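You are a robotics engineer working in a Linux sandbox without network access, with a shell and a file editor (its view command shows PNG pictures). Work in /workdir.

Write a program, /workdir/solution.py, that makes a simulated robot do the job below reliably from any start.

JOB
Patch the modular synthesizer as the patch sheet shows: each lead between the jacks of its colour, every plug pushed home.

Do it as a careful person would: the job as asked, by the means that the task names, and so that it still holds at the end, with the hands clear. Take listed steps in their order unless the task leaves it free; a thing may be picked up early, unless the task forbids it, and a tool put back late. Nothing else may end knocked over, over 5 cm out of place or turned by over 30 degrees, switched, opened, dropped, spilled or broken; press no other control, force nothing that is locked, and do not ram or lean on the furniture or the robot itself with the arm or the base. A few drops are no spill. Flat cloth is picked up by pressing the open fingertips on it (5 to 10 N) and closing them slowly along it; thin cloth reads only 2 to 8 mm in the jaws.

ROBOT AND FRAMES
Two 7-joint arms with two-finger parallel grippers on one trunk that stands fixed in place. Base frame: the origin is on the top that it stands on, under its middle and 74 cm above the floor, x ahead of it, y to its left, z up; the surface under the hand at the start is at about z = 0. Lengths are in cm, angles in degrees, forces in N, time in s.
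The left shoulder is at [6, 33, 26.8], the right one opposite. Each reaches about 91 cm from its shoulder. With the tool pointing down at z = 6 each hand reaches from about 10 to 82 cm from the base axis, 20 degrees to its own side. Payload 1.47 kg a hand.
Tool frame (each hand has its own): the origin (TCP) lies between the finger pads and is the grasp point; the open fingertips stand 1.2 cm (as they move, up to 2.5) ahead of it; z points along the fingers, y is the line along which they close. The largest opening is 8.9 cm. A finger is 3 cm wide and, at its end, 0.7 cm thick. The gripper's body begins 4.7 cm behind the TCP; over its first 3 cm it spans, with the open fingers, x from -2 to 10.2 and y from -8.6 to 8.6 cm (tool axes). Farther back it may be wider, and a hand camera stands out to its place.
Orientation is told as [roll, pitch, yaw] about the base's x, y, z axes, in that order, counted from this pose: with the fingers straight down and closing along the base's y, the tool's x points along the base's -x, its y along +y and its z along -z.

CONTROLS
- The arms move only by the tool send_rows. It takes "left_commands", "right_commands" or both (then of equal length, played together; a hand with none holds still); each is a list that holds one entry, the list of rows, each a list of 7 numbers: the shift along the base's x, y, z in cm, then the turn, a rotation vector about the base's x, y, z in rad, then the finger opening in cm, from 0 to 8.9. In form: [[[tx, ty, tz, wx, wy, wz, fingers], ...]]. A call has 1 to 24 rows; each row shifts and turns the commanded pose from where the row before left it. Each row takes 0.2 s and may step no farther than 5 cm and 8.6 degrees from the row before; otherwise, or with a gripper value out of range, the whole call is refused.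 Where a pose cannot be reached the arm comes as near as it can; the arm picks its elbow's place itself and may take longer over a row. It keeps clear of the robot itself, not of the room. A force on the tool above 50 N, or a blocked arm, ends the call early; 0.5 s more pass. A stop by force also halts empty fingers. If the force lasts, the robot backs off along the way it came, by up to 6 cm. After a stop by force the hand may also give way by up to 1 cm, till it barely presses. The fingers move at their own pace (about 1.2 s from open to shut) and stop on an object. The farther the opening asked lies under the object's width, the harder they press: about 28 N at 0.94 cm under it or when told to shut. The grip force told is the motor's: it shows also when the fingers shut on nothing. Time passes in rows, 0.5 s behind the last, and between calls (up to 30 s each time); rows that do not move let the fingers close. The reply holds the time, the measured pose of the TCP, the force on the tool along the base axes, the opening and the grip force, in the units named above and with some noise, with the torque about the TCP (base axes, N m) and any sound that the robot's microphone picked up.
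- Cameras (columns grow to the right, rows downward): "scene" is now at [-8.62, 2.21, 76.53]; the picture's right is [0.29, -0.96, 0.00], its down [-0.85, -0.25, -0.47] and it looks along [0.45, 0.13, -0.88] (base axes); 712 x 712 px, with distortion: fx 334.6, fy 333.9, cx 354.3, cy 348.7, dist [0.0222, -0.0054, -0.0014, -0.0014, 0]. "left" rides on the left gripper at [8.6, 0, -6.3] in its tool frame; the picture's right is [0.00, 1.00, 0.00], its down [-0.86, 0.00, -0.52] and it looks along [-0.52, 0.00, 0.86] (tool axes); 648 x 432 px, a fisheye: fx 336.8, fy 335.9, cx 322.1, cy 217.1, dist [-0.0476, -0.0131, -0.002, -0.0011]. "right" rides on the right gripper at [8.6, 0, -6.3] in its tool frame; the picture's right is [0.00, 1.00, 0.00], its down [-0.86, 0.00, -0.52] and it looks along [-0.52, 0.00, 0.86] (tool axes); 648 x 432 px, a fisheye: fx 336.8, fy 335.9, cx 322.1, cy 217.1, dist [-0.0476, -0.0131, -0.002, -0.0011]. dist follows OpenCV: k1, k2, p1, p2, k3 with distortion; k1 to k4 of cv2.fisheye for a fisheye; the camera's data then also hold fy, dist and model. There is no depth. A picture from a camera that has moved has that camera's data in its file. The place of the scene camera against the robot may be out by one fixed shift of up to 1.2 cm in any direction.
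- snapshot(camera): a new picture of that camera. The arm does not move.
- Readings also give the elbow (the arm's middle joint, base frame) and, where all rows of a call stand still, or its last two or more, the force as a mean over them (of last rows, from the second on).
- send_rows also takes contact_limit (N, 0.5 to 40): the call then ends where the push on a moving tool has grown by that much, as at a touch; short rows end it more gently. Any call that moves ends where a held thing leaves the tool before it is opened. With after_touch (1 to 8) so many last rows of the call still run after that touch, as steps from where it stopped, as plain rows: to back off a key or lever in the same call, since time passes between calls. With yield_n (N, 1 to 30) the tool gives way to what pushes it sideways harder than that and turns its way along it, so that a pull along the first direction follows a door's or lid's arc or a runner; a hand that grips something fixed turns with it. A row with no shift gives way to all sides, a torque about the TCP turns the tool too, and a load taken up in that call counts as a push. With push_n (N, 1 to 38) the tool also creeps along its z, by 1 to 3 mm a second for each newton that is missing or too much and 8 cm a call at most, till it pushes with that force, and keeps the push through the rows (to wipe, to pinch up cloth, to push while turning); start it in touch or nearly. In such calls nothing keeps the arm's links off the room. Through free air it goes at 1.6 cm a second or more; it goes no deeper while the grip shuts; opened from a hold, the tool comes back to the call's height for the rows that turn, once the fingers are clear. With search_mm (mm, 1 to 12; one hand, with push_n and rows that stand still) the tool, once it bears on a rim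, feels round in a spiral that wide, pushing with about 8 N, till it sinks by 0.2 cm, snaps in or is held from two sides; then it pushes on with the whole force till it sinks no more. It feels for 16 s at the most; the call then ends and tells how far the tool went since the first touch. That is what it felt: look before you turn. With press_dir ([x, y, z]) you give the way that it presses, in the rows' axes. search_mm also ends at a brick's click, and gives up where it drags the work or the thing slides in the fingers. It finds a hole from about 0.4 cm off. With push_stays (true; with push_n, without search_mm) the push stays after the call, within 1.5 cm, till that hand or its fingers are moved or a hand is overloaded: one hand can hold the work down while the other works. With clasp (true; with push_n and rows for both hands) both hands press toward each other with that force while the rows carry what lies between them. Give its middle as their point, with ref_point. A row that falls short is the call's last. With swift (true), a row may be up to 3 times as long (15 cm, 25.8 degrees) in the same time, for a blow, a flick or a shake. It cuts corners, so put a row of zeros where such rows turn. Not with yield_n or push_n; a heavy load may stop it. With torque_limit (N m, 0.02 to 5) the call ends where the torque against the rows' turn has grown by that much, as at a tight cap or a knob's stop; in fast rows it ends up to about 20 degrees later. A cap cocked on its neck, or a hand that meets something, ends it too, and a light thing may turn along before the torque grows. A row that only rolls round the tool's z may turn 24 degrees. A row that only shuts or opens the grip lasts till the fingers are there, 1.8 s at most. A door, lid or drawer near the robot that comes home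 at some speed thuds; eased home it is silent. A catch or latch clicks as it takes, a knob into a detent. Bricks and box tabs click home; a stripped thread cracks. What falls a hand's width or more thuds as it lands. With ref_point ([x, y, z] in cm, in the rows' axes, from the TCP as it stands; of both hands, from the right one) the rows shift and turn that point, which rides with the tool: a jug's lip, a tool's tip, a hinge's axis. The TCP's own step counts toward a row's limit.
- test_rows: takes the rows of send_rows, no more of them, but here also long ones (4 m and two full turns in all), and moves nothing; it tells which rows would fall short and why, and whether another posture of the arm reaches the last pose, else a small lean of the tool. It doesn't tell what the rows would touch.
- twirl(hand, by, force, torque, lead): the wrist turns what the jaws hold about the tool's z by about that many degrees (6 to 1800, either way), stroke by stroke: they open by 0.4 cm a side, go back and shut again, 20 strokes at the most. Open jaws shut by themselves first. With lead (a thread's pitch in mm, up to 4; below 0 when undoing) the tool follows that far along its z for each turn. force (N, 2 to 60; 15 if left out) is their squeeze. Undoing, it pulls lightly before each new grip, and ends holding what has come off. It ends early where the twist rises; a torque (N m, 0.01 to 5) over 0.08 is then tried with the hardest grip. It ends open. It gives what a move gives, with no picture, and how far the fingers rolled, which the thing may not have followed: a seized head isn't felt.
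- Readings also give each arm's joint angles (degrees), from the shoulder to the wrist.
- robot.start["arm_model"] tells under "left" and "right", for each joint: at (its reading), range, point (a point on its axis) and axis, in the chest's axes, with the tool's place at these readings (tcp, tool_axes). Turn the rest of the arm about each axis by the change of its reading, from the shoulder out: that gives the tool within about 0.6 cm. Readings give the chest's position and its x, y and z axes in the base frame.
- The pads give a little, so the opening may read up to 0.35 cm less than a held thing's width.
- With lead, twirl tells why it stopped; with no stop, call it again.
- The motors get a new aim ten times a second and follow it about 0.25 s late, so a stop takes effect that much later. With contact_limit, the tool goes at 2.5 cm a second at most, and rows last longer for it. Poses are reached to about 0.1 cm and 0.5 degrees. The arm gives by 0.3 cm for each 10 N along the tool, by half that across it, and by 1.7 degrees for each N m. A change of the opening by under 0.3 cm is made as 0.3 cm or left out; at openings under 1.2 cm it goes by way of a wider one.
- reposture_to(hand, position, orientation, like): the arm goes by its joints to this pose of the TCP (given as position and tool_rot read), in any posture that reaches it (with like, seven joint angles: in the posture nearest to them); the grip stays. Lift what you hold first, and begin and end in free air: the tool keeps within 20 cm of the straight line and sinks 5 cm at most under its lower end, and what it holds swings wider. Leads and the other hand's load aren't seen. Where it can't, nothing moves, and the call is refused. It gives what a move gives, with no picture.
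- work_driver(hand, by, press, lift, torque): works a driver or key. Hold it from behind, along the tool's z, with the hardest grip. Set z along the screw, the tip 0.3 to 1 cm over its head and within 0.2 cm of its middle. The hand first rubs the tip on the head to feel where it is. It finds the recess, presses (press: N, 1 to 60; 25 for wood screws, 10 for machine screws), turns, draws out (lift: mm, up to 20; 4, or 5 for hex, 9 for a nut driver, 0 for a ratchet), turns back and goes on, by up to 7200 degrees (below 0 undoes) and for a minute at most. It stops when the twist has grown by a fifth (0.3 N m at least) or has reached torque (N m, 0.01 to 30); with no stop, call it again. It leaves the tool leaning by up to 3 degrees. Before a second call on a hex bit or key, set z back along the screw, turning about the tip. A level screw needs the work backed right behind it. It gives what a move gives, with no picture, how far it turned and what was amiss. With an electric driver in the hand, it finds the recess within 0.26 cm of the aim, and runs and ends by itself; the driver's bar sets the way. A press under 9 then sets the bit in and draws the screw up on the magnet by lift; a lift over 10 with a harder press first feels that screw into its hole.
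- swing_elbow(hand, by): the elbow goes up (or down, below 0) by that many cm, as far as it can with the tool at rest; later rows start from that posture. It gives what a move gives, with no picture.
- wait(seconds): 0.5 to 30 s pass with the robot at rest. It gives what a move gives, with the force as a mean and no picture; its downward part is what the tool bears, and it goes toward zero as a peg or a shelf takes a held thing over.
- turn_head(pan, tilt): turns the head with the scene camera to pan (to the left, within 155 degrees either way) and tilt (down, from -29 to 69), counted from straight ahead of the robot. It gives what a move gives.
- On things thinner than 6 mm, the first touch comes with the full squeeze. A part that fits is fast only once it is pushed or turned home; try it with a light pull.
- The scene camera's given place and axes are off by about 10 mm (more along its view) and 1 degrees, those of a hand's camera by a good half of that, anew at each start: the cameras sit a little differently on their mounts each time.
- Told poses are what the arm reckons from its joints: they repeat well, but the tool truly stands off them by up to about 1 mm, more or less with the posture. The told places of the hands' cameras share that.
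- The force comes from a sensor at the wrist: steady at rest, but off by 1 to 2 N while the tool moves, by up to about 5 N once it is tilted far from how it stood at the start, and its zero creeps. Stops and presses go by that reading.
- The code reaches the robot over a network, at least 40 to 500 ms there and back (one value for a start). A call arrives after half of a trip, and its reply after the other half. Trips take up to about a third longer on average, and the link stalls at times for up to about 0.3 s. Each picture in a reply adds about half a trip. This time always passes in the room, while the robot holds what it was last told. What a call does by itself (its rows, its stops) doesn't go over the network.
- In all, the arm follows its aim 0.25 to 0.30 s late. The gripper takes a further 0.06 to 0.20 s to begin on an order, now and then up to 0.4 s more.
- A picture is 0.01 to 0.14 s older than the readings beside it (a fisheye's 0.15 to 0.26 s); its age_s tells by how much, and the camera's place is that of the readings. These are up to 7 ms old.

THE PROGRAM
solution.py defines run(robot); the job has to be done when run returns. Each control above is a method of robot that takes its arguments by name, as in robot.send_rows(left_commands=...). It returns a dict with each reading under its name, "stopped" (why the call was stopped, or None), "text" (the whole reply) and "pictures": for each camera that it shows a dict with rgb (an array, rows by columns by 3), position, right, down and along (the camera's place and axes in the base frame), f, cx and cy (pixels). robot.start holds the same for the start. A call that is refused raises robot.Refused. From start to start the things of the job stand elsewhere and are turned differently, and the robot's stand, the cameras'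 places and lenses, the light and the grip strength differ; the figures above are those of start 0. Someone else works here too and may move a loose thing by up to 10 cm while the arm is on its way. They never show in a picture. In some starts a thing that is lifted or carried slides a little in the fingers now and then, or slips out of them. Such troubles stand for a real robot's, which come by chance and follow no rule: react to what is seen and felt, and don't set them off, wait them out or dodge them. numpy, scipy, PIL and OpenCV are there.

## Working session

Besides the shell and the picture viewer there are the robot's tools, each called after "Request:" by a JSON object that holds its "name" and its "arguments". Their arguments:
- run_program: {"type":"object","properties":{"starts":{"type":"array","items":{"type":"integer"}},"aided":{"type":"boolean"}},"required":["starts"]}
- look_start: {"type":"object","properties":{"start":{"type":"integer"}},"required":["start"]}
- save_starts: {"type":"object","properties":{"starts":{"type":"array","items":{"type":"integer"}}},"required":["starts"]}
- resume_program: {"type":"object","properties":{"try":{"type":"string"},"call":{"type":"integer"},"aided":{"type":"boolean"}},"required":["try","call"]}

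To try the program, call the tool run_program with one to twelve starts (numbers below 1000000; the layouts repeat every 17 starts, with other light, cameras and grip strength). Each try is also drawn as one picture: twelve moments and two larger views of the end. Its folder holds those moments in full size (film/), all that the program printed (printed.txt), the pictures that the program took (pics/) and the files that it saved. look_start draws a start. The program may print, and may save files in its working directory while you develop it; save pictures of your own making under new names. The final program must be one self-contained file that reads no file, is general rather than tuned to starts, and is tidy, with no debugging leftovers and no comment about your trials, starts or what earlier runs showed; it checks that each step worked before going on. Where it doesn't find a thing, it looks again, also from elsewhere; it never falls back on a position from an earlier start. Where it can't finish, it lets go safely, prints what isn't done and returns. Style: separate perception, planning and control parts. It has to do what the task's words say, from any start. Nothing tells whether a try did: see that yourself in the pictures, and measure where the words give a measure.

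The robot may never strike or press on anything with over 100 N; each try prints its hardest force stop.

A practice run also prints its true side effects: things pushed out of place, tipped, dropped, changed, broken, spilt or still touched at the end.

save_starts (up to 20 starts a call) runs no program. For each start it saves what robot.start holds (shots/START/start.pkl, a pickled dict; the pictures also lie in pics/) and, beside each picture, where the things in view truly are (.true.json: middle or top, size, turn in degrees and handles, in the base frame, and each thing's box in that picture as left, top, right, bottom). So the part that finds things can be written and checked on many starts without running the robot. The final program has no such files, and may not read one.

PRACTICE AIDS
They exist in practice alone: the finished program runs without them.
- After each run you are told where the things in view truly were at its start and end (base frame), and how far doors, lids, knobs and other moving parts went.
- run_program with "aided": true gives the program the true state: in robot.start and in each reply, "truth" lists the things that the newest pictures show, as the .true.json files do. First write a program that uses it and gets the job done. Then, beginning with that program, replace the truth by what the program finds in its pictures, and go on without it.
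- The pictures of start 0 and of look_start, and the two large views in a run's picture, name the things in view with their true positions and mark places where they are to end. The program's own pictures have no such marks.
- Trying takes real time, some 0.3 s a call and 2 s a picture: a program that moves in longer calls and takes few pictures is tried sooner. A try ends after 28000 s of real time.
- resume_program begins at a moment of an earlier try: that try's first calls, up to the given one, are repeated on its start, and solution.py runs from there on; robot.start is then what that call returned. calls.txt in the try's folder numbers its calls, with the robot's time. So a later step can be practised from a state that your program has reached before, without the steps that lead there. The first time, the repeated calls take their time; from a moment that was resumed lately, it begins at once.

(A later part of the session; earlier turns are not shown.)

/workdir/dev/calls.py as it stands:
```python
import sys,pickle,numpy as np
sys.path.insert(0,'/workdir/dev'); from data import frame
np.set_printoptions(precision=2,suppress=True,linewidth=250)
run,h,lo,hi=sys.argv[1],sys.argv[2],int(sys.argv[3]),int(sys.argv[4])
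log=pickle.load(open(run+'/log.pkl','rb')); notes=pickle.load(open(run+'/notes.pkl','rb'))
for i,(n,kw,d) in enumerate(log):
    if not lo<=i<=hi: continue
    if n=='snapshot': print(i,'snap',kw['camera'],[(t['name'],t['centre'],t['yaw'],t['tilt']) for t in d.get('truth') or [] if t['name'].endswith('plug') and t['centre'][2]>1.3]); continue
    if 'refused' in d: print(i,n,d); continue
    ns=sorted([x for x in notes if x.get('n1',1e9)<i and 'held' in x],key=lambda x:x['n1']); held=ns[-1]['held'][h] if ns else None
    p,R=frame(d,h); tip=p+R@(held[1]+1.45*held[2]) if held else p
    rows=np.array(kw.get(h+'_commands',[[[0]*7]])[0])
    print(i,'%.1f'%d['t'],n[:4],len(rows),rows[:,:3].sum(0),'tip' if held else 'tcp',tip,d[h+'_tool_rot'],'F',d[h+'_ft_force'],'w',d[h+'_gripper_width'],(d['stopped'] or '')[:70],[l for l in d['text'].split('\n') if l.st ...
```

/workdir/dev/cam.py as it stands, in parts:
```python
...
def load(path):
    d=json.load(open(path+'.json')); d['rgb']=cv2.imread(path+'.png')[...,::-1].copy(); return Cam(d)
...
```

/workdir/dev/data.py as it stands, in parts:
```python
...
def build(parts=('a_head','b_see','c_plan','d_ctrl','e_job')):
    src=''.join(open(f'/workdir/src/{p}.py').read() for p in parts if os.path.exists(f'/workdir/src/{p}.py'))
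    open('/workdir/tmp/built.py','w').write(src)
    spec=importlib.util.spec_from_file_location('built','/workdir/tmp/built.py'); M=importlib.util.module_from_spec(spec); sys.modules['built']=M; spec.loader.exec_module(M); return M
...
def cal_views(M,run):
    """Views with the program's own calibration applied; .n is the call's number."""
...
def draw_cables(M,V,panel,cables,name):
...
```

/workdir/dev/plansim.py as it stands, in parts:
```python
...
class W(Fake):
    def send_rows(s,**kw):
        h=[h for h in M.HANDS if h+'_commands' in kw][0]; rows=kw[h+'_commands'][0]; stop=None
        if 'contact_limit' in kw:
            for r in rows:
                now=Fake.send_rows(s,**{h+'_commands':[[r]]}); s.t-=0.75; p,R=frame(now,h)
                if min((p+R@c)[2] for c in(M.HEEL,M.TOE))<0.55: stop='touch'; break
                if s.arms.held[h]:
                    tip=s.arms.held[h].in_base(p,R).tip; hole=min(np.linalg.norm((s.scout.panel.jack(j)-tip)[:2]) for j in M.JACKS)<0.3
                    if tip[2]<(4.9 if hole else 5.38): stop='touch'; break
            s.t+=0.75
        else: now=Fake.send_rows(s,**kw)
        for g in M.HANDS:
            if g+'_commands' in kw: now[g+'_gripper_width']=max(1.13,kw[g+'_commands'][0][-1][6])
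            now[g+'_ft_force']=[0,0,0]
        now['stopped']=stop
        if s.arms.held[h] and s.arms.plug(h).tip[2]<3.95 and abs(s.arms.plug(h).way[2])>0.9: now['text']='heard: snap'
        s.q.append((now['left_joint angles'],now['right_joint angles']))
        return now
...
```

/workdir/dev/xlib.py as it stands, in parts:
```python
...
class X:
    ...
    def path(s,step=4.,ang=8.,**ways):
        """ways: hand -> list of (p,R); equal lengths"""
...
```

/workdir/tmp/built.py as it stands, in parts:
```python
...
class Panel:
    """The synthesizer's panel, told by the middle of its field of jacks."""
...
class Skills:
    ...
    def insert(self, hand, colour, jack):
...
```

Request:
{"name": "run_program", "arguments": {"starts": [52,55,59,61,63,64], "aided": true}}

```text
start 52: the program ran to its end; ended at 585 s after 329 calls; force stops 0; side effects: synth yellow lead is still touched; synth green lead is still touched; picture: runs/024_start52/film.png
truly, at the start (base frame, cm): red patch lead middle [26.5, 65.7, 0.8]; red plug middle [16.7, 67.4, 1.1], turned -88.0 degrees; red plug middle [16.8, 63.4, 1.1], turned -88.0 degrees; yellow patch lead middle [26.8, 57.8, 0.8]; yellow plug middle [17.0, 59.4, 1.1], turned -88.0 degrees; yellow plug middle [17.1, 55.4, 1.1], turned -88.0 degrees; green patch lead middle [24.5, 6.0, 0.8]; green plug middle [14.6, 7.5, 1.1], turned -87.0 degrees; green plug middle [14.8, 3.5, 1.1], turned -87.0 degrees; blue patch lead middle [24.8, -1.9, 0.8]; blue plug middle [15.0, -0.5, 1.1], turned -87.0 degrees; blue plug middle [15.3, -4.5, 1.1], turned -87.0 degrees; purple patch lead middle [25.3, -9.9, 0.8]; purple plug middle [15.5, -8.5, 1.1], turned -87.0 degrees; purple plug middle [15.7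, -12.4, 1.1], turned -87.0 degrees; patch sheet middle [50.4, 27.6, 13.3], turned -96.0 degrees
truly, at the end (base frame, cm): red patch lead middle [15.5, 43.5, 9.2]; red plug middle [17.5, 35.7, 6.4], turned -32.0 degrees; red plug middle [22.1, 46.5, 6.5], turned 106.0 degrees; yellow patch lead middle [15.8, 37.3, 10.9]; yellow plug middle [18.1, 46.8, 6.5], turned 113.0 degrees; yellow plug middle [21.2, 29.9, 6.4], turned -95.0 degrees; green patch lead middle [17.0, 31.6, 11.8]; green plug middle [21.5, 35.5, 6.4], turned -111.0 degrees; green plug middle [20.9, 24.4, 6.4], turned 77.0 degrees; blue patch lead middle [14.9, 23.8, 7.4]; blue plug middle [20.6, 18.8, 6.4], turned 77.0 degrees; blue plug middle [17.2, 30.1, 6.5], turned -173.0 degrees; purple patch lead middle [13.2, 21.3, 6.6]; purple plug middle [16.6, 19.0, 6.4], turned 78.0 degrees; purple plug middle [16.9, 24.6, 6.4], turned -176.0 degrees; teal t-shirt middle [27.3, 83.2, 4.8], its own corners (two of the hem, then the upper outer ends) [[28.1, 73.8, 0.7], [25.4, 84.2, 0.6], [40.2, 75.1, 1.6], [21.3, 76.3, 0.5]], the middle of its top edge [30.5, 94.2, 0.9], 12% lying open
Mishap: the left hand did not get where it should
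Mishap: the panel could not be looked over
Not done: the green cable still leans on the robot.
Not done: the yellow cable still leans on the robot.
cpu 57.5 t 584.5

start 55: the program ran to its end; ended at 669 s after 362 calls; force stops 0; side effects: none; picture: runs/024_start55/film.png
truly, at the start (base frame, cm): red patch lead middle [25.4, 55.5, 0.8]; red plug middle [15.7, 57.5, 1.1], turned -90.0 degrees; red plug middle [15.7, 53.5, 1.1], turned -90.0 degrees; yellow patch lead middle [25.4, 47.5, 0.8]; yellow plug middle [15.7, 49.5, 1.1], turned -90.0 degrees; yellow plug middle [15.7, 45.5, 1.1], turned -90.0 degrees; green patch lead middle [24.9, -3.3, 0.8]; green plug middle [15.1, -1.6, 1.1], turned -88.0 degrees; green plug middle [15.2, -5.6, 1.1], turned -88.0 degrees; blue patch lead middle [25.1, -11.3, 0.8]; blue plug middle [15.4, -9.6, 1.1], turned -88.0 degrees; blue plug middle [15.5, -13.6, 1.1], turned -88.0 degrees; purple patch lead middle [25.4, -19.3, 0.8]; purple plug middle [15.6, -17.6, 1.1], turned -88.0 degrees; purple plug middle [15.7, -21.6, 1.1], turned -88.0 degrees; teal t-shirt middle [27.3, 73.2, 4.8], its own corners (two of the hem, then the upper outer ends) [[28.1, 63.8, 0.7], [25.4, 74.2, 0.6], [40.2, 65.1, 1.6], [21.3, 66.3, 0.5]], the middle of its top edge [30.5, 84.2, 0.9], 12% lying open
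truly, at the end (base frame, cm): red patch lead middle [19.9, 27.9, 12.6]; red plug middle [17.9, 25.5, 6.4], turned -17.0 degrees; red plug middle [22.6, 36.3, 6.4], turned 113.0 degrees; yellow patch lead middle [20.4, 27.9, 8.8]; yellow plug middle [18.6, 36.6, 6.5], turned 109.0 degrees; yellow plug middle [21.5, 19.7, 6.4], turned -44.0 degrees; green patch lead middle [16.7, 20.4, 8.7]; green plug middle [21.9, 25.3, 6.4], turned -99.0 degrees; green plug middle [21.1, 14.2, 6.4], turned 75.0 degrees; blue patch lead middle [15.3, 13.7, 7.2]; blue plug middle [20.7, 8.7, 6.4], turned 76.0 degrees; blue plug middle [17.5, 20.0, 6.4], turned -176.0 degrees; purple patch lead middle [13.6, 11.5, 6.5]; purple plug middle [16.8, 8.9, 6.4], turned 79.0 degrees; purple plug middle [17.1, 14.5, 6.5], turned -177.0 degrees; teal t-shirt middle [27.3, 73.2, 4.8], its own corners (two of the hem, then the upper outer ends) [[28.1, 63.8, 0.7], [25.4, 74.2, 0.6], [40.2, 65.1, 1.6], [21.3, 66.3, 0.5]], the middle of its top edge [30.5, 84.2, 0.9], 12% lying open
Mishap: the free yellow plug does not show hanging still
Mishap: the left hand missed the red cable
cpu 94.4 t 669.2

start 59: the program ran to its end; ended at 585 s after 330 calls; force stops 0; side effects: none; picture: runs/024_start59/film.png
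truly, at the start (base frame, cm): red patch lead middle [30.4, 60.4, 0.8]; red plug middle [20.7, 62.5, 1.1], turned -90.0 degrees; red plug middle [20.7, 58.5, 1.1], turned -90.0 degrees; yellow patch lead middle [30.4, 52.5, 0.8]; yellow plug middle [20.7, 54.5, 1.1], turned -90.0 degrees; yellow plug middle [20.7, 50.5, 1.1], turned -90.0 degrees; green patch lead middle [30.4, 1.5, 0.8]; green plug middle [20.7, 3.5, 1.1], turned -90.0 degrees; green plug middle [20.6, -0.5, 1.1], turned -90.0 degrees; blue patch lead middle [30.4, -6.5, 0.8]; blue plug middle [20.6, -4.5, 1.1], turned -90.0 degrees; blue plug middle [20.6, -8.5, 1.1], turned -90.0 degrees; purple patch lead middle [30.4, -14.5, 0.8]; purple plug middle [20.6, -12.5, 1.1], turned -90.0 degrees; purple plug middle [20.6, -16.5, 1.1], turned -90.0 degrees; teal t-shirt middle [32.3, 78.2, 4.8], its own corners (two of the hem, then the upper outer ends) [[33.1, 68.8, 0.7], [30.4, 79.2, 0.6], [45.2, 70.1, 1.6], [26.3, 71.3, 0.5]], the middle of its top edge [35.5, 89.2, 0.9], 12% lying open
truly, at the end (base frame, cm): red patch lead middle [19.9, 35.9, 8.8]; red plug middle [22.8, 29.1, 6.4], turned -22.0 degrees; red plug middle [26.4, 40.4, 6.4], turned 105.0 degrees; yellow patch lead middle [20.9, 31.0, 8.6]; yellow plug middle [22.4, 40.2, 6.4], turned 106.0 degrees; yellow plug middle [27.1, 23.8, 6.4], turned -97.0 degrees; green patch lead middle [22.5, 25.1, 10.5]; green plug middle [26.8, 29.3, 6.5], turned -98.0 degrees; green plug middle [27.3, 18.2, 6.4], turned 75.0 degrees; blue patch lead middle [21.5, 17.2, 7.2]; blue plug middle [27.5, 12.7, 6.5], turned 77.0 degrees; blue plug middle [23.1, 23.6, 6.5], turned -174.0 degrees; purple patch lead middle [20.0, 15.0, 6.4]; purple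 plug middle [23.5, 12.5, 6.4], turned 76.0 degrees; purple plug middle [23.3, 18.1, 6.4], turned -175.0 degrees; teal t-shirt middle [32.3, 78.2, 4.8], its own corners (two of the hem, then the upper outer ends) [[33.1, 68.8, 0.7], [30.4, 79.2, 0.6], [45.2, 70.1, 1.6], [26.3, 71.3, 0.5]], the middle of its top edge [35.5, 89.2, 0.9], 12% lying open
cpu 51.9 t 585.2

start 61: the program ran to its end; ended at 582 s after 366 calls; force stops 0; side effects: none; picture: runs/024_start61/film.png
truly, at the start (base frame, cm): red patch lead middle [35.4, 65.4, 0.8]; red plug middle [25.7, 67.5, 1.1], turned -90.0 degrees; red plug middle [25.7, 63.5, 1.1], turned -90.0 degrees; yellow patch lead middle [35.4, 57.5, 0.8]; yellow plug middle [25.7, 59.5, 1.1], turned -90.0 degrees; yellow plug middle [25.7, 55.5, 1.1], turned -90.0 degrees; green patch lead middle [35.4, 6.5, 0.8]; green plug middle [25.7, 8.5, 1.1], turned -90.0 degrees; green plug middle [25.7, 4.5, 1.1], turned -90.0 degrees; blue patch lead middle [35.4, -1.5, 0.8]; blue plug middle [25.6, 0.5, 1.1], turned -90.0 degrees; blue plug middle [25.6, -3.5, 1.1], turned -90.0 degrees; purple patch lead middle [35.4, -9.5, 0.8]; purple plug middle [25.6, -7.5, 1.1], turned -90.0 degrees; purple plug middle [25.6, -11.5, 1.1], turned -90.0 degrees; modular synthesizer middle [31.3, 30.7, 3.3], turned -89.0 degrees
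truly, at the end (base frame, cm): red patch lead middle [23.9, 40.2, 8.6]; red plug middle [26.5, 33.4, 6.4], turned -37.0 degrees; red plug middle [30.2, 44.6, 6.4], turned 105.0 degrees; yellow patch lead middle [24.8, 35.2, 8.0]; yellow plug middle [26.2, 44.5, 6.4], turned 108.0 degrees; yellow plug middle [30.6, 27.9, 6.4], turned -95.0 degrees; green patch lead middle [25.5, 28.3, 9.0]; green plug middle [30.4, 33.4, 6.4], turned -104.0 degrees; green plug middle [30.7, 22.4, 6.4], turned 75.0 degrees; blue patch lead middle [24.9, 21.4, 7.2]; blue plug middle [30.8, 16.8, 6.4], turned 77.0 degrees; blue plug middle [26.6, 27.8, 6.5], turned -174.0 degrees; purple patch lead middle [23.3, 19.2, 6.5]; purple plug middle [26.8, 16.7, 6.5], turned 76.0 degrees; purple plug middle [26.7, 22.3, 6.4], turned -175.0 degrees; orange polishing cloth middle [36.1, -28.5, 1.7], its own corners [[29.6, -22.3, 0.1], [27.1, -29.9, 0.6], [44.2, -30.6, 0.1], [40.6, -19.4, 0.1]], 26% lying open
cpu 47.8 t 582.1

start 63: the program ran to its end; ended at 669 s after 325 calls; force stops 0; side effects: none; picture: runs/024_start63/film.png
truly, at the start (base frame, cm): red patch lead middle [30.4, 55.4, 0.8]; red plug middle [20.7, 57.5, 1.1], turned -90.0 degrees; red plug middle [20.7, 53.5, 1.1], turned -90.0 degrees; yellow patch lead middle [30.4, 47.5, 0.8]; yellow plug middle [20.7, 49.5, 1.1], turned -90.0 degrees; yellow plug middle [20.7, 45.5, 1.1], turned -90.0 degrees; green patch lead middle [31.0, -5.0, 0.8]; green plug middle [21.4, -2.2, 1.1], turned -95.0 degrees; green plug middle [21.1, -6.2, 1.1], turned -95.0 degrees; blue patch lead middle [30.2, -13.0, 0.8]; blue plug middle [20.7, -10.2, 1.1], turned -95.0 degrees; blue plug middle [20.4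, -14.2, 1.1], turned -95.0 degrees; purple patch lead middle [29.6, -20.9, 0.8]; purple plug middle [20.0, -18.1, 1.1], turned -95.0 degrees; purple plug middle [19.7, -22.1, 1.1], turned -95.0 degrees; teal t-shirt middle [32.3, 73.2, 4.8], its own corners (two of the hem, then the upper outer ends) [[33.1, 63.8, 0.7], [30.4, 74.2, 0.6], [45.2, 65.1, 1.6], [26.3, 66.3, 0.5]], the middle of its top edge [35.5, 84.2, 0.9], 12% lying open
truly, at the end (base frame, cm): red patch lead middle [20.0, 33.3, 8.1]; red plug middle [22.1, 25.9, 6.4], turned -13.0 degrees; red plug middle [26.2, 36.9, 6.4], turned 105.0 degrees; yellow patch lead middle [23.7, 28.4, 8.6]; yellow plug middle [22.2, 37.0, 6.4], turned 106.0 degrees; yellow plug middle [26.1, 20.3, 6.4], turned -44.0 degrees; green patch lead middle [21.1, 20.9, 9.0]; green plug middle [26.1, 25.8, 6.5], turned -107.0 degrees; green plug middle [26.0, 14.7, 6.4], turned 77.0 degrees; blue patch lead middle [20.2, 14.0, 7.1]; blue plug middle [25.9, 9.2, 6.4], turned 76.0 degrees; blue plug middle [22.1, 20.3, 6.4], turned -174.0 degrees; purple patch lead middle [18.6, 11.8, 6.5]; purple plug middle [21.9, 9.2, 6.4], turned 77.0 degrees; purple plug middle [22.0, 14.8, 6.5], turned -175.0 degrees; teal t-shirt middle [32.3, 73.2, 4.8], its own corners (two of the hem, then the upper outer ends) [[33.1, 63.8, 0.7], [30.4, 74.2, 0.6], [45.2, 65.1, 1.6], [26.3, 66.3, 0.5]], the middle of its top edge [35.5, 84.2, 0.9], 12% lying open
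Mishap: the free yellow plug does not show hanging still
cpu 54.8 t 668.5

start 64: the program ran to its end; ended at 674 s after 362 calls; force stops 0; side effects: none; picture: runs/024_start64/film.png
truly, at the start (base frame, cm): red patch lead middle [25.4, 60.5, 0.8]; red plug middle [15.7, 62.5, 1.1], turned -90.0 degrees; red plug middle [15.7, 58.5, 1.1], turned -90.0 degrees; yellow patch lead middle [25.4, 52.5, 0.8]; yellow plug middle [15.7, 54.5, 1.1], turned -90.0 degrees; yellow plug middle [15.7, 50.5, 1.1], turned -90.0 degrees; green patch lead middle [25.4, 1.5, 0.8]; green plug middle [15.7, 3.5, 1.1], turned -90.0 degrees; green plug middle [15.6, -0.5, 1.1], turned -90.0 degrees; blue patch lead middle [25.4, -6.5, 0.8]; blue plug middle [15.6, -4.5, 1.1], turned -90.0 degrees; blue plug middle [15.6, -8.5, 1.1], turned -90.0 degrees; purple patch lead middle [25.4, -14.5, 0.8]; purple plug middle [15.6, -12.5, 1.1], turned -90.0 degrees; purple plug middle [15.6, -16.5, 1.1], turned -90.0 degrees; patch sheet middle [51.2, 23.5, 13.3], turned -92.0 degrees
truly, at the end (base frame, cm): red patch lead middle [23.0, 35.8, 12.7]; red plug middle [17.5, 30.2, 6.4], turned -31.0 degrees; red plug middle [21.1, 41.5, 6.4], turned 106.0 degrees; yellow patch lead middle [17.6, 32.9, 8.3]; yellow plug middle [17.1, 41.3, 6.5], turned 107.0 degrees; yellow plug middle [21.6, 24.8, 6.4], turned -96.0 degrees; green patch lead middle [24.3, 22.1, 12.7]; green plug middle [21.5, 30.3, 6.4], turned -97.0 degrees; green plug middle [21.8, 19.3, 6.4], turned 75.0 degrees; blue patch lead middle [16.5, 18.7, 8.8]; blue plug middle [22.0, 13.7, 6.4], turned 75.0 degrees; blue plug middle [17.6, 24.7, 6.5], turned -175.0 degrees; purple patch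 lead middle [14.5, 16.1, 6.4]; purple plug middle [18.0, 13.6, 6.4], turned 78.0 degrees; purple plug middle [17.8, 19.1, 6.4], turned -176.0 degrees; teal t-shirt middle [27.3, 78.2, 4.8], its own corners (two of the hem, then the upper outer ends) [[28.1, 68.8, 0.7], [25.4, 79.2, 0.6], [40.2, 70.1, 1.6], [21.3, 71.3, 0.5]], the middle of its top edge [30.5, 89.2, 0.9], 12% lying open
cpu 75.3 t 673.8
```

```bash
cd /workdir; cat tmp/all.txt; cat dev/notes.py; python dev/notes.py runs/024_start52 290 340 | cut -c1-220; python dev/calls.py runs/024_start52 left 308 329 | cut -c1-200
```

```text
0 [23.6 21.5] ok 10 t 450 swings 2 cpu 10.0
1 [18.4 32.8] ok 10 t 452 swings 0 cpu 9.7
2 [17.5 31.6] ok 10 t 455 swings 0 cpu 10.0
3 [28.  26.5] ok 10 t 452 swings 1 cpu 9.4
4 [20.4 22. ] ok 10 t 452 swings 2 cpu 8.8
5 [20.5 27.6] ok 10 t 451 swings 0 cpu 8.9
6 [19.6 31.6] ok 10 t 452 swings 0 cpu 9.7
7 [24.  27.8] ok 10 t 445 swings 0 cpu 7.5
8 [23.8 28. ] ok 10 t 448 swings 0 cpu 9.7
9 [30.7 26.6] ok 10 t 448 swings 1 cpu 9.1
10 [31.  31.4] ok 10 t 449 swings 0 cpu 6.8
11 [22.6 31.8] ok 10 t 452 swings 0 cpu 8.5
12 [23.6 22.9] ok 10 t 448 swings 2 cpu 8.8
13 [20.7 27.7] ok 10 t 448 swings 1 cpu 6.8
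14 [25.5 31.7] ok 10 t 454 swings 1 cpu 5.3
15 [25.  27.6] ok 10 t 444 swings 0 cpu 7.4
16 [24.7 26.9] ok 10 t 445 swings 0 cpu 8.4
import sys,pickle,numpy as np
np.set_printoptions(precision=2,suppress=True,linewidth=250)
def fmt(x):
    if isinstance(x,tuple) and x and isinstance(x[0],str) and x[0] in('Plug','Panel','Sheet','Mount'): return x[0][:2]+str(x[1])+(str(x[2]) if x[0]=='Plug' else '' if x[0]=='Mount' else '%.1f'%x[2])
    if isinstance(x,(list,tuple)): return '('+','.join(fmt(y) for y in x)+')'
    if isinstance(x,(float,np.floating)): return '%.2f'%x
    if isinstance(x,str) and x in('Skills','Scout','View'): return ''
    return str(x)
if __name__=='__main__':
    run=sys.argv[1]; skip=set('place_synth view_from rest sheet_views check_grip close_on confirm_panel find_lying find_sheet'.split())
    lo,hi=(int(sys.argv[2]),int(sys.argv[3])) if len(sys.argv)>3 else (0,1e9)
    for n in pickle.load(open(run+'/notes.pkl','rb')):
        if n['name'] in skip or not lo<=n['n0']<=hi: continue
        a=[x for x in n['args'] if isinstance(x,str) or (isinstance(x,tuple) and x and isinstance(x[0],int))]
        print(n['n0'],n['n1'],'t%.0f+%.0f'%(n['t0'],n['t1']-n['t0']),n['name'],fmt(a),'->',fmt(n.get('out')) if 'error' not in n else n['error'])
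290 292 t511+6 withdraw (,right,(4,0)) -> None
292 292 t517+0 has_good_grip (,left) -> True
292 307 t517+22 insert (,left,green,(2,0)) -> None
294 294 t518+0 barrel_ends (,green) -> (0.00,-0.14)
294 294 t518+0 fitted_to () -> (Pa[19.36 32.77  5.24]-2.9,None)
294 294 t518+0 fit_panel () -> (Pa[19.36 32.77  5.24]-2.9,None)
294 294 t518+0 modules_agree () -> True
294 300 t518+10 enter (,left) -> None
294 297 t518+5 feel_grip (,left) -> 5.27
295 297 t521+3 peck (,left) -> 5.27
298 300 t525+3 peck (,left) -> 4.85
300 305 t528+7 push_home (,left,green) -> None
300 305 t528+7 press (,left) -> None
305 307 t535+3 withdraw (,left,(2,0)) -> None
307 320 t539+16 inspect () -> {'red': array([[22.06, 46.53,  8.94],
       [21.84, 46.53,  9.91],
       [21.19, 46.53, 10.67],
       [20.2 , 46.53, 10.8 ],
       [19.3 , 46.87, 10.54],
       [18.45, 47.07, 10.05],
       [17.54, 47.22,  9.66],
       [16.64, 47.55,  9.37],
       [15.77, 47.8 ,  8.94],
       [14.9 , 48.04,  8.52],
       [13.98, 48.23,  8.18],
       [13.11, 48.08,  7.71],
       [12.31, 47.78,  7.19],
       [11.52, 47.28,  6.83],
       [10.95, 46.5 ,  6.57],
       [10.71, 45.53,  6.61],
       [10.76, 44.57,  6.87],
       [11.19, 43.73,  7.19],
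       [11.77, 43.07,  7.68],
       [12.19, 42.37,  8.26],
       [12.81, 41.77,  8.76],
       [13.41, 41.18,  9.29],
       [14.01, 40.59,  9.83],
       [14.66, 39.94, 10.23],
       [15.28, 39.32, 10.71],
       [15.94, 38.67, 11.1 ],
       [16.48, 37.9 , 11.42],
       [16.83, 36.98, 11.24],
       [17.25, 36.27, 10.67],
       [17.64, 35.87,  9.85],
       [17.51, 35.6 ,  8.89]]), 'yellow': array([[18.07, 46.73,  8.94],
       [17.84, 46.73,  9.91],
       [17.26, 46.31, 10.6 ],
       [16.32, 45.97, 10.67],
       [15.84, 45.5 ,  9.93],
       [15.37, 45.03,  9.19],
       [14.9 , 44.26,  8.75],
       [14.49, 43.35,  8.64],
       [14.18, 42.41,  8.54],
       [13.87, 41.48,  8.75],
       [14.1 , 40.74,  9.39],
       [13.75, 40.04, 10.  ],
       [13.45, 39.45, 10.75],
       [13.25, 38.82, 11.5 ],
       [13.07, 38.06, 12.12],
       [12.93, 37.2 , 12.62],
       [12.78, 36.24, 12.84],
       [12.68, 35.25, 12.98],
       [13.13, 34.37, 13.11],
       [13.58, 33.49, 12.93],
       [13.91, 32.61, 12.58],
       [14.61, 31.95, 12.32],
       [15.28, 31.31, 11.94],
       [16.15, 30.88, 11.68],
       [17.09, 30.6 , 11.52],
       [18.08, 30.61, 11.38],
       [19.05, 30.4 , 11.28],
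       [20.04, 30.26, 11.22],
       [20.97, 30.14, 10.88],
       [21.3 , 30.01,  9.95],
       [21.33, 29.91,  8.95]]), 'green': array([[21.5 , 35.44,  8.94],
       [21.5 , 35.44,  9.94],
       [21.5 , 35.44, 10.94],
       [20.67, 35.44, 11.49],
       [19.8 , 35.67, 11.92],
       [18.84, 35.92, 12.06],
       [17.87, 36.12, 11.94],
       [16.94, 36.39, 12.18],
       [15.96, 36.61, 12.14],
       [14.99, 36.77, 12.33],
       [14.11, 36.65, 12.78],
       [13.55, 36.24, 13.5 ],
       [12.99, 35.53, 13.92],
       [12.75, 34.63, 14.3 ],
       [12.86, 33.64, 14.42],
       [13.27, 32.73, 14.5 ],
       [13.83, 31.91, 14.59],
       [14.17, 31.02, 14.28],
       [14.43, 30.35, 13.59],
       [14.86, 29.73, 12.93],
       [14.98, 29.19, 12.1 ],
       [15.37, 28.68, 11.33],
       [15.96, 28.02, 10.86],
       [16.55, 27.29, 10.53],
       [16.99, 26.52, 10.06],
       [17.68, 25.81,  9.91],
       [18.37, 25.1 , 10.01],
       [19.16, 24.66, 10.44],
       [20.14, 24.5 , 10.6 ],
       [20.76, 24.22,  9.86],
       [21.05, 24.24,  8.91]]), 'blue': array([[17.23, 30.09,  8.94],
       [17.23, 30.09,  9.94],
       [16.95, 29.82, 10.86],
       [16.27, 29.13, 11.11],
       [15.38, 29.02, 10.66],
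       [14.86, 28.82,  9.83],
       [14.47, 28.45,  8.99],
       [14.19, 27.96,  8.16],
       [13.8 , 27.43,  7.4 ],
       [13.41, 26.91,  6.65],
       [13.02, 26.38,  5.9 ],
       [12.42, 25.92,  5.24],
       [11.75, 25.67,  4.54],
       [11.1 , 25.3 ,  3.87],
       [10.98, 24.32,  3.7 ],
       [11.12, 23.33,  3.79],
       [11.43, 22.42,  4.07],
       [11.85, 21.6 ,  4.45],
       [12.33, 20.85,  4.9 ],
       [12.93, 20.28,  5.47],
       [13.67, 19.81,  5.94],
       [14.43, 19.48,  6.5 ],
       [15.21, 19.45,  7.13],
       [15.97, 19.43,  7.78],
       [16.7 , 19.42,  8.46],
       [17.42, 19.41,  9.15],
       [18.16, 19.4 ,  9.83],
       [18.99, 19.05, 10.26],
       [19.95, 18.95, 10.5 ],
       [20.65, 18.77,  9.81],
       [20.73, 18.64,  8.82]])}
320 320 t555+0 stands_in (,purple) -> 0.78
320 320 t555+0 stands_in (,purple) -> 0.36
320 320 t555+0 stands_in (,purple) -> 0.53
320 320 t555+0 stands_in (,blue) -> 0.53
320 320 t555+0 stands_in (,blue) -> 0.58
320 320 t555+0 stands_in (,yellow) -> 0.64
320 320 t555+0 stands_in (,yellow) -> 1.00
320 320 t555+0 stands_in (,red) -> 1.00
320 320 t555+0 stands_in (,red) -> 1.00
320 320 t555+0 stands_in (,green) -> 0.39
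320 320 t555+0 stands_in (,green) -> 0.83
320 320 t555+0 stands_in (,green) -> 1.00
320 322 t555+18 draw_back (,green) -> Mishap('the left hand did not get where it should')
322 328 t573+9 inspect () -> Mishap('the panel could not be looked over')
308 542.2 repo 1 [0 0 0] tcp [27.48 41.53 26.89] [0.3, -33.0, -164.9] F [-0.3, 0.1, -0.7] w 2.16  
309 544.2 repo 1 [0 0 0] tcp [19.48 47.32 28.23] [-0.1, -14.9, -94.7] F [-0.3, -0.3, -0.3] w 2.16  
310 545.4 wait 1 [0 0 0] tcp [19.49 47.33 28.23] [-0.2, -14.9, -94.9] F [-0.3, -0.6, -0.5] w 2.16  
311 snap left [('red plug', [17.5, 35.7, 6.4], -32.0, 0), ('red plug', [22.1, 46.5, 6.5], 106.0, 0), ('yellow plug', [18.1, 46.8, 6.5], 113.0, 0), ('yellow plug', [21.2, 29.9, 6.4], -95.0, 0), ('green
312 547.3 repo 1 [0 0 0] tcp [21.26 37.27 29.67] [0.1, -0.1, -150.1] F [-0.2, 0.0, -0.5] w 2.16  
313 548.5 wait 1 [0 0 0] tcp [21.27 37.3  29.68] [0.1, -0.2, -149.9] F [0.0, -0.2, -0.1] w 2.16  
314 snap left [('red plug', [17.5, 35.7, 6.4], -32.0, 0), ('red plug', [22.1, 46.5, 6.5], 106.0, 0), ('yellow plug', [18.1, 46.8, 6.5], 113.0, 0), ('yellow plug', [21.2, 29.9, 6.4], -95.0, 0), ('green
315 550.9 repo 1 [0 0 0] tcp [30.91 45.74 24.76] [0.2, -32.0, -150.3] F [-0.1, 0.1, -0.6] w 2.16  
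316 552.0 wait 1 [0 0 0] tcp [30.89 45.72 24.77] [0.2, -32.0, -150.3] F [-0.1, -0.2, -0.5] w 2.16  
317 snap left [('red plug', [17.5, 35.7, 6.4], -32.0, 0), ('red plug', [22.1, 46.5, 6.5], 106.0, 0), ('yellow plug', [18.1, 46.8, 6.5], 113.0, 0), ('yellow plug', [21.2, 29.9, 6.4], -95.0, 0), ('green
318 554.1 repo 1 [0 0 0] tcp [29.07 27.64 26.45] [0.0, -25.2, 154.7] F [-0.1, 0.3, -0.2] w 2.16  
319 555.2 wait 1 [0 0 0] tcp [29.11 27.68 26.45] [0.1, -25.2, 154.9] F [0.1, 0.2, -0.2] w 2.16  
320 snap left [('red plug', [17.5, 35.7, 6.4], -32.0, 0), ('red plug', [22.1, 46.5, 6.5], 106.0, 0), ('yellow plug', [18.1, 46.8, 6.5], 113.0, 0), ('yellow plug', [21.2, 29.9, 6.4], -95.0, 0), ('green
321 571.2 send 9 [-12.6   -2.24  -6.5 ] tcp [16.53 25.48 19.9 ] [-0.2, -39.8, 113.2] F [-0.1, 0.3, -0.1] w 2.48  
322 572.7 send 6 [-1.77  4.1  -5.32] tcp [15.25 28.4  16.13] [-0.2, -39.9, 113.3] F [0.3, 0.1, 0.1] w 2.48  
323 577.5 send 17 [15.59 17.33  8.69] tcp [30.85 45.71 24.9 ] [0.3, -32.0, -150.4] F [-0.4, 0.0, -0.4] w 2.48  
324 578.6 wait 1 [0 0 0] tcp [30.85 45.7  24.9 ] [0.3, -32.0, -150.4] F [-0.2, -0.2, -0.3] w 2.48  
325 snap left [('red plug', [17.5, 35.7, 6.4], -32.0, 0), ('red plug', [22.1, 46.5, 6.5], 106.0, 0), ('yellow plug', [18.1, 46.8, 6.5], 113.0, 0), ('yellow plug', [21.2, 29.9, 6.4], -95.0, 0), ('green
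326 580.4 repo 1 [0 0 0] tcp [29.09 27.68 26.45] [-0.3, -25.2, 155.1] F [-0.1, 0.2, -0.3] w 2.48  
327 581.5 wait 1 [0 0 0] tcp [29.12 27.72 26.45] [-0.2, -25.2, 155.2] F [0.0, 0.3, -0.5] w 2.48  
328 snap left [('red plug', [17.5, 35.7, 6.4], -32.0, 0), ('red plug', [22.1, 46.5, 6.5], 106.0, 0), ('yellow plug', [18.1, 46.8, 6.5], 113.0, 0), ('yellow plug', [21.2, 29.9, 6.4], -95.0, 0), ('green
329 584.5 repo 1 [0 0 0] tcp [21.95 72.05 39.98] [0.0, 0.1, -44.8] F [-0.1, -0.4, -0.2] w 2.48  
```

```bash
cd /workdir; python - <<'EOF'
import sys; sys.path.insert(0,'dev'); from ed import *
sub('dev/notes.py',"    if isinstance(x,(list,tuple)): return","    if isinstance(x,dict) and any(isinstance(v,np.ndarray) and v.ndim==2 for v in x.values()): return str({k:round(float(np.linalg.norm(v[:,:2]-[6,33],axis=1).min()),1) for k,v in x.items()})\n    if isinstance(x,(list,tuple)): return")
sub('dev/notes.py',"find_lying find_sheet'","find_lying find_sheet stands_in fit_panel fitted_to modules_agree has_good_grip peck feel_grip'")
import pickle
log=pickle.load(open('runs/024_start52/log.pkl','rb'))
print(log[322][2]['text']); print(log[321][2]['left_joint angles'],log[322][2]['left_joint angles'])
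EOF
python dev/notes.py runs/024_start55 | grep -E 'sight|hanging|triang|take_other|draw|inspect|hang ' | cut -c1-200 | tail -52; python dev/notes.py runs/024_start64 | grep -E 'draw|inspect'
```

```text
t: 572.7
left_position: [15.25, 28.4, 16.13]
left_tool_rot: [-0.2, -39.9, 113.3]
left_ft_force: [0.3, 0.1, 0.1]
left_moment: [-0.04, 0.03, 0.02]
left_gripper_width: 2.48
left_gripper_force: 0.1
left_joint angles: [36.1, -39.2, 15.1, 163.1, -4.5, 92.5, -20.7]
left_elbow: [-6.59, 40.5, 52.69]
left hand out of reach, approached as far as the arm can: row 4 (row 4: the arm would meet the robot's body; short by 0.3 cm and 0.0 degrees)
right_position: [30.04, -27.98, 39.93]
right_tool_rot: [0.0, 0.1, -90.0]
right_ft_force: [0.2, -0.4, 0.0]
right_moment: [0.06, 0.02, 0.0]
right_gripper_width: 2.21
right_gripper_force: 0.1
right_joint angles: [13.0, -42.3, -0.7, 124.0, -0.4, 98.3, -77.6]
right_elbow: [-9.42, -36.59, 52.0]
left joints allow a turn about the tool's z of: [120.0, -180.0]
chest position: [0.0, -0.0, 26.77]
chest axes: [[1.0, 0.0, 0.0], [0.0, 1.0, 0.0], [0.0, 0.0, 1.0]]
head pan, tilt: [26.1, 60.7]
[35.8, -34.9, 16.1, 153.8, -4.3, 97.6, -20.0] [36.1, -39.2, 15.1, 163.1, -4.5, 92.5, -20.7]
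43 43 t88+0 triangulate (purple) -> Pl[28.65 -8.72 15.54][ 0.02 -0.02 -1.  ]
61 63 t116+6 withdraw (,right,(5,1)) -> None
75 77 t139+3 withdraw (,left,(4,1)) -> None
88 98 t161+22 take_other_end (,right,blue) -> None
88 90 t161+10 hang (,right) -> None
91 96 t173+5 sight (,left,blue) -> Pl[28.68 -8.74 15.88][ 0.07  0.01 -1.  ]
92 92 t173+0 find_hanging (,blue) -> Pl[27.35 -9.75 15.06][ 0.   -0.04 -1.  ]
94 94 t176+0 find_hanging (,blue) -> Pl[ 28.12 -10.62  14.91][ 0.01 -0.13 -0.99]
94 94 t176+0 triangulate (blue) -> Pl[28.68 -8.72 15.87][ 0.06  0.   -1.  ]
96 96 t178+0 find_hanging (,blue) -> Pl[27.52 -9.69 15.16][-0.02 -0.05 -1.  ]
96 96 t178+0 triangulate (blue) -> Pl[28.68 -8.74 15.88][ 0.07  0.01 -1.  ]
113 115 t206+5 withdraw (,right,(5,0)) -> None
132 134 t233+3 withdraw (,left,(3,1)) -> None
145 149 t255+14 take_other_end (,left,yellow) -> Mishap('the free yellow plug does not show hanging still')
145 147 t255+11 hang (,left) -> None
148 149 t269+0 sight (,right,yellow) -> Mishap('the free yellow plug does not show hanging still')
149 149 t269+0 find_hanging (,yellow) -> Pl[28.64 -7.87 15.45][ 0.01  0.12 -0.99]
149 159 t269+19 take_other_end (,left,yellow) -> None
149 151 t269+7 hang (,left) -> None
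152 157 t278+5 sight (,right,yellow) -> Pl[ 28.66 -11.81  15.51][ 0.04  0.03 -1.  ]
153 153 t278+0 find_hanging (,yellow) -> Pl[ 28.53 -11.57  15.31][ 0.05 -0.09 -0.99]
155 155 t280+0 find_hanging (,yellow) -> Pl[ 29.45 -12.45  15.98][ 0.15 -0.06 -0.99]
155 155 t280+0 triangulate (yellow) -> Pl[ 28.63 -11.79  15.5 ][-0.01  0.06 -1.  ]
157 157 t283+0 find_hanging (,yellow) -> Pl[ 28.34 -10.85  15.01][ 0.06 -0.01 -1.  ]
157 157 t283+0 triangulate (yellow) -> Pl[ 28.66 -11.81  15.51][ 0.04  0.03 -1.  ]
176 178 t312+6 withdraw (,right,(3,0)) -> None
193 195 t339+3 withdraw (,left,(0,1)) -> None
206 216 t360+24 take_other_end (,left,red) -> None
206 208 t360+11 hang (,left) -> None
209 214 t374+5 sight (,right,red) -> Pl[28.4  -8.88 15.06][ 0.03  0.05 -1.  ]
210 210 t374+0 find_hanging (,red) -> Pl[28.38 -8.72 14.98][ 0.02  0.06 -1.  ]
212 212 t376+0 find_hanging (,red) -> Pl[28.42 -8.92 15.07][ 0.11 -0.05 -0.99]
212 212 t376+0 triangulate (red) -> Pl[28.39 -8.89 15.09][ 0.02  0.06 -1.  ]
214 214 t379+0 find_hanging (,red) -> Pl[28.29 -7.37 14.19][ 0.03 -0.01 -1.  ]
214 214 t379+0 triangulate (red) -> Pl[28.4  -8.88 15.06][ 0.03  0.05 -1.  ]
232 234 t409+6 withdraw (,right,(2,1)) -> None
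255 257 t444+3 withdraw (,left,(0,0)) -> None
268 278 t466+24 take_other_end (,right,green) -> None
268 270 t466+10 hang (,right) -> None
271 276 t479+5 sight (,left,green) -> Pl[28.46 -9.9  15.3 ][ 0.04 -0.03 -1.  ]
272 272 t479+0 find_hanging (,green) -> Pl[ 27.52 -10.7   14.65][ 0.02 -0.03 -1.  ]
274 274 t482+0 find_hanging (,green) -> Pl[ 27.71 -12.34  14.03][ 0.01 -0.11 -0.99]
274 274 t482+0 triangulate (green) -> Pl[28.45 -9.92 15.29][ 0.04 -0.03 -1.  ]
276 276 t484+0 find_hanging (,green) -> Pl[ 27.07 -11.04  14.38][ 0.01 -0.04 -1.  ]
276 276 t484+0 triangulate (green) -> Pl[28.46 -9.9  15.3 ][ 0.04 -0.03 -1.  ]
293 295 t512+6 withdraw (,right,(4,0)) -> None
310 312 t538+3 withdraw (,left,(2,0)) -> None
312 325 t541+18 inspect () -> {'red': 6.2, 'yellow': 9.9, 'green': 11.7, 'blue': 17.2, 'purple': 20.1}
325 330 t559+28 draw_back (,red) -> Mishap('the left hand missed the red cable')
330 342 t588+15 inspect () -> {'red': 6.2, 'yellow': 9.9, 'green': 11.7, 'blue': 17.2, 'purple': 21.5}
342 348 t602+35 draw_back (,red) -> None
348 361 t638+19 inspect () -> {'red': 11.9, 'yellow': 10.1, 'green': 11.7, 'blue': 17.2, 'purple': 20.0}
62 64 t127+5 withdraw (,right,(5,1)) -> None
79 81 t154+4 withdraw (,left,(4,1)) -> None
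116 118 t223+6 withdraw (,right,(5,0)) -> None
135 137 t252+3 withdraw (,left,(3,1)) -> None
176 178 t326+6 withdraw (,right,(3,0)) -> None
192 194 t352+3 withdraw (,left,(0,1)) -> None
235 237 t426+7 withdraw (,right,(2,1)) -> None
253 255 t453+4 withdraw (,left,(0,0)) -> None
292 294 t524+6 withdraw (,right,(4,0)) -> None
308 310 t550+4 withdraw (,left,(2,0)) -> None
310 323 t554+17 inspect () -> {'red': 6.3, 'yellow': 8.5, 'green': 8.2, 'blue': 13.1}
323 330 t571+33 draw_back (,green) -> None
330 342 t604+14 inspect () -> {'red': 6.4, 'yellow': 8.6, 'green': 15.6, 'blue': 14.3, 'purple': 17.6}
342 349 t618+30 draw_back (,red) -> None
349 361 t648+14 inspect () -> {'red': 11.7, 'yellow': 8.4, 'green': 15.6, 'blue': 14.3, 'purple': 18.2}
```

```bash
cd /workdir; python dev/calls.py runs/024_start55 left 325 348 | grep -v snap | cut -c1-200; grep -rn "test_rows" dev/*.py tmp/*.py | head -5; cat > tmp/t3.py <<'EOF'
import sys,time; sys.path.insert(0,'dev'); from data import *
np.set_printoptions(precision=1,suppress=True,linewidth=220)
M=build(); V,notes,log=cal_views(M,sys.argv[1]); n=[x for x in notes if x['name']=='inspect'][int(sys.argv[2])]
panel=M.Panel(*[x for x in notes if x['name']=='place_synth'][-1]['args'][1][1:]); C=n['out']; V=[v for k,v in V.items() if n['n0']<k<=n['n1']]
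pickle.dump((C,panel.middle,panel.yaw),open('tmp/cables.pkl','wb'))
for c in sys.argv[3:]: print(c); print(C[c][::2].T)
draw_cables(M,V,panel,C,'tmp/m.png')
EOF
python tmp/t3.py runs/024_start55 0 red
```

```text
326 580.9 send 10 [-10.06  18.37  -4.34] tcp [19.45 36.39 21.83] [0.2, -40.0, -154.5] F [1.4, -0.5, 0.7] w 2.48  
327 582.6 send 6 [-3.96 -1.95 -5.3 ] tcp [16.25 34.83 17.52] [-0.5, -39.9, -154.2] F [1.4, -0.4, 0.9] w 2.48  
328 583.9 send 1 [0. 0. 0.] tcp [16.25 34.83 17.53] [-0.5, -39.9, -154.2] F [1.4, -0.4, 1.0] w 0.0  
329 585.3 send 1 [0. 0. 0.] tcp [16.25 34.83 17.52] [-0.5, -39.9, -154.2] F [1.4, -0.4, 0.9] w 2.39  
330 587.6 send 8 [ 3.47  1.68 12.6 ] tcp [19.74 36.46 30.15] [0.1, -39.9, -154.1] F [1.2, -0.5, 1.0] w 2.39  
331 590.6 send 11 [-0.24  0.91 -2.14] tcp [19.52 37.34 27.95] [0.2, -15.1, -95.1] F [1.1, -0.6, 0.9] w 2.39  
332 591.7 wait 1 [0 0 0] tcp [19.52 37.35 27.96] [0.2, -15.2, -95.2] F [1.0, -0.6, 0.8] w 2.39  
334 594.7 send 10 [ 1.95 -9.68  1.61] tcp [21.5  27.64 29.57] [-0.1, 0.2, -150.0] F [1.2, -0.4, 0.9] w 2.39  
335 595.8 wait 1 [0 0 0] tcp [21.5  27.65 29.56] [-0.1, 0.1, -149.9] F [1.2, -0.5, 0.8] w 2.39  
337 598.0 repo 1 [0 0 0] tcp [31.15 36.11 24.65] [0.0, -32.1, -149.7] F [1.2, -0.4, 0.9] w 2.39  
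338 599.2 wait 1 [0 0 0] tcp [31.11 36.06 24.66] [-0.1, -31.9, -149.8] F [1.3, -0.5, 1.0] w 2.39  
340 601.2 repo 1 [0 0 0] tcp [29.59 18.02 26.19] [0.0, -25.0, 154.9] F [0.7, -1.0, 1.0] w 2.39  
341 602.4 wait 1 [0 0 0] tcp [29.64 18.06 26.23] [0.2, -25.0, 154.8] F [1.3, -0.6, 1.1] w 2.39  
343 624.9 send 7 [-13.12   6.4   -3.58] tcp [16.44 24.47 22.59] [-0.3, -39.7, 137.4] F [1.8, -0.5, 0.7] w 2.39  
344 626.8 send 6 [-3.22  3.05 -5.31] tcp [13.5  27.33 17.57] [0.0, -40.5, 137.3] F [1.5, -0.7, 0.7] w 2.39  
345 628.3 send 1 [0. 0. 0.] tcp [13.51 27.33 17.56] [-0.1, -40.4, 137.2] F [2.3, -0.6, 0.7] w 0.32  
346 634.0 send 18 [ 9.55 -4.98 -4.23] tcp [23.01 22.31 13.4 ] [0.3, -39.9, 65.6] F [1.1, -0.6, 0.6] w 0.32  
347 635.3 send 1 [0. 0. 0.] tcp [23.01 22.3  13.4 ] [0.3, -39.9, 65.6] F [1.1, -0.6, 0.7] w 2.39  
348 637.6 send 8 [-1.59 -3.5  12.6 ] tcp [21.42 18.81 25.95] [-0.2, -39.8, 65.8] F [1.2, -0.7, 0.6] w 2.39  
dev/fake.py:38:    def test_rows(s,**kw): return {'text':''}
dev/x1.py:30:    print(robot.test_rows(left_commands=[[[0, -45, 0, 0, 0, 0, 8]]])['text'])
tmp/m1.py:559:    print(robot.test_rows(left_commands=[[[0, -45, 0, 0, 0, 0, 8]]])['text'])
red
[[22.7 21.9 20.3 18.6 17.  15.5 14.  12.7 11.7 11.8 13.2 14.9 16.7 17.9 18.  17.8]
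 [36.4 36.  35.4 34.9 34.5 34.3 33.7 32.3 30.6 28.7 27.5 26.7 26.3 25.9 25.7 25.6]
 [ 8.9 10.6 11.6 12.5 13.6 14.9 16.  16.8 16.8 16.5 15.7 15.  14.3 12.8 10.9  8.9]]
```

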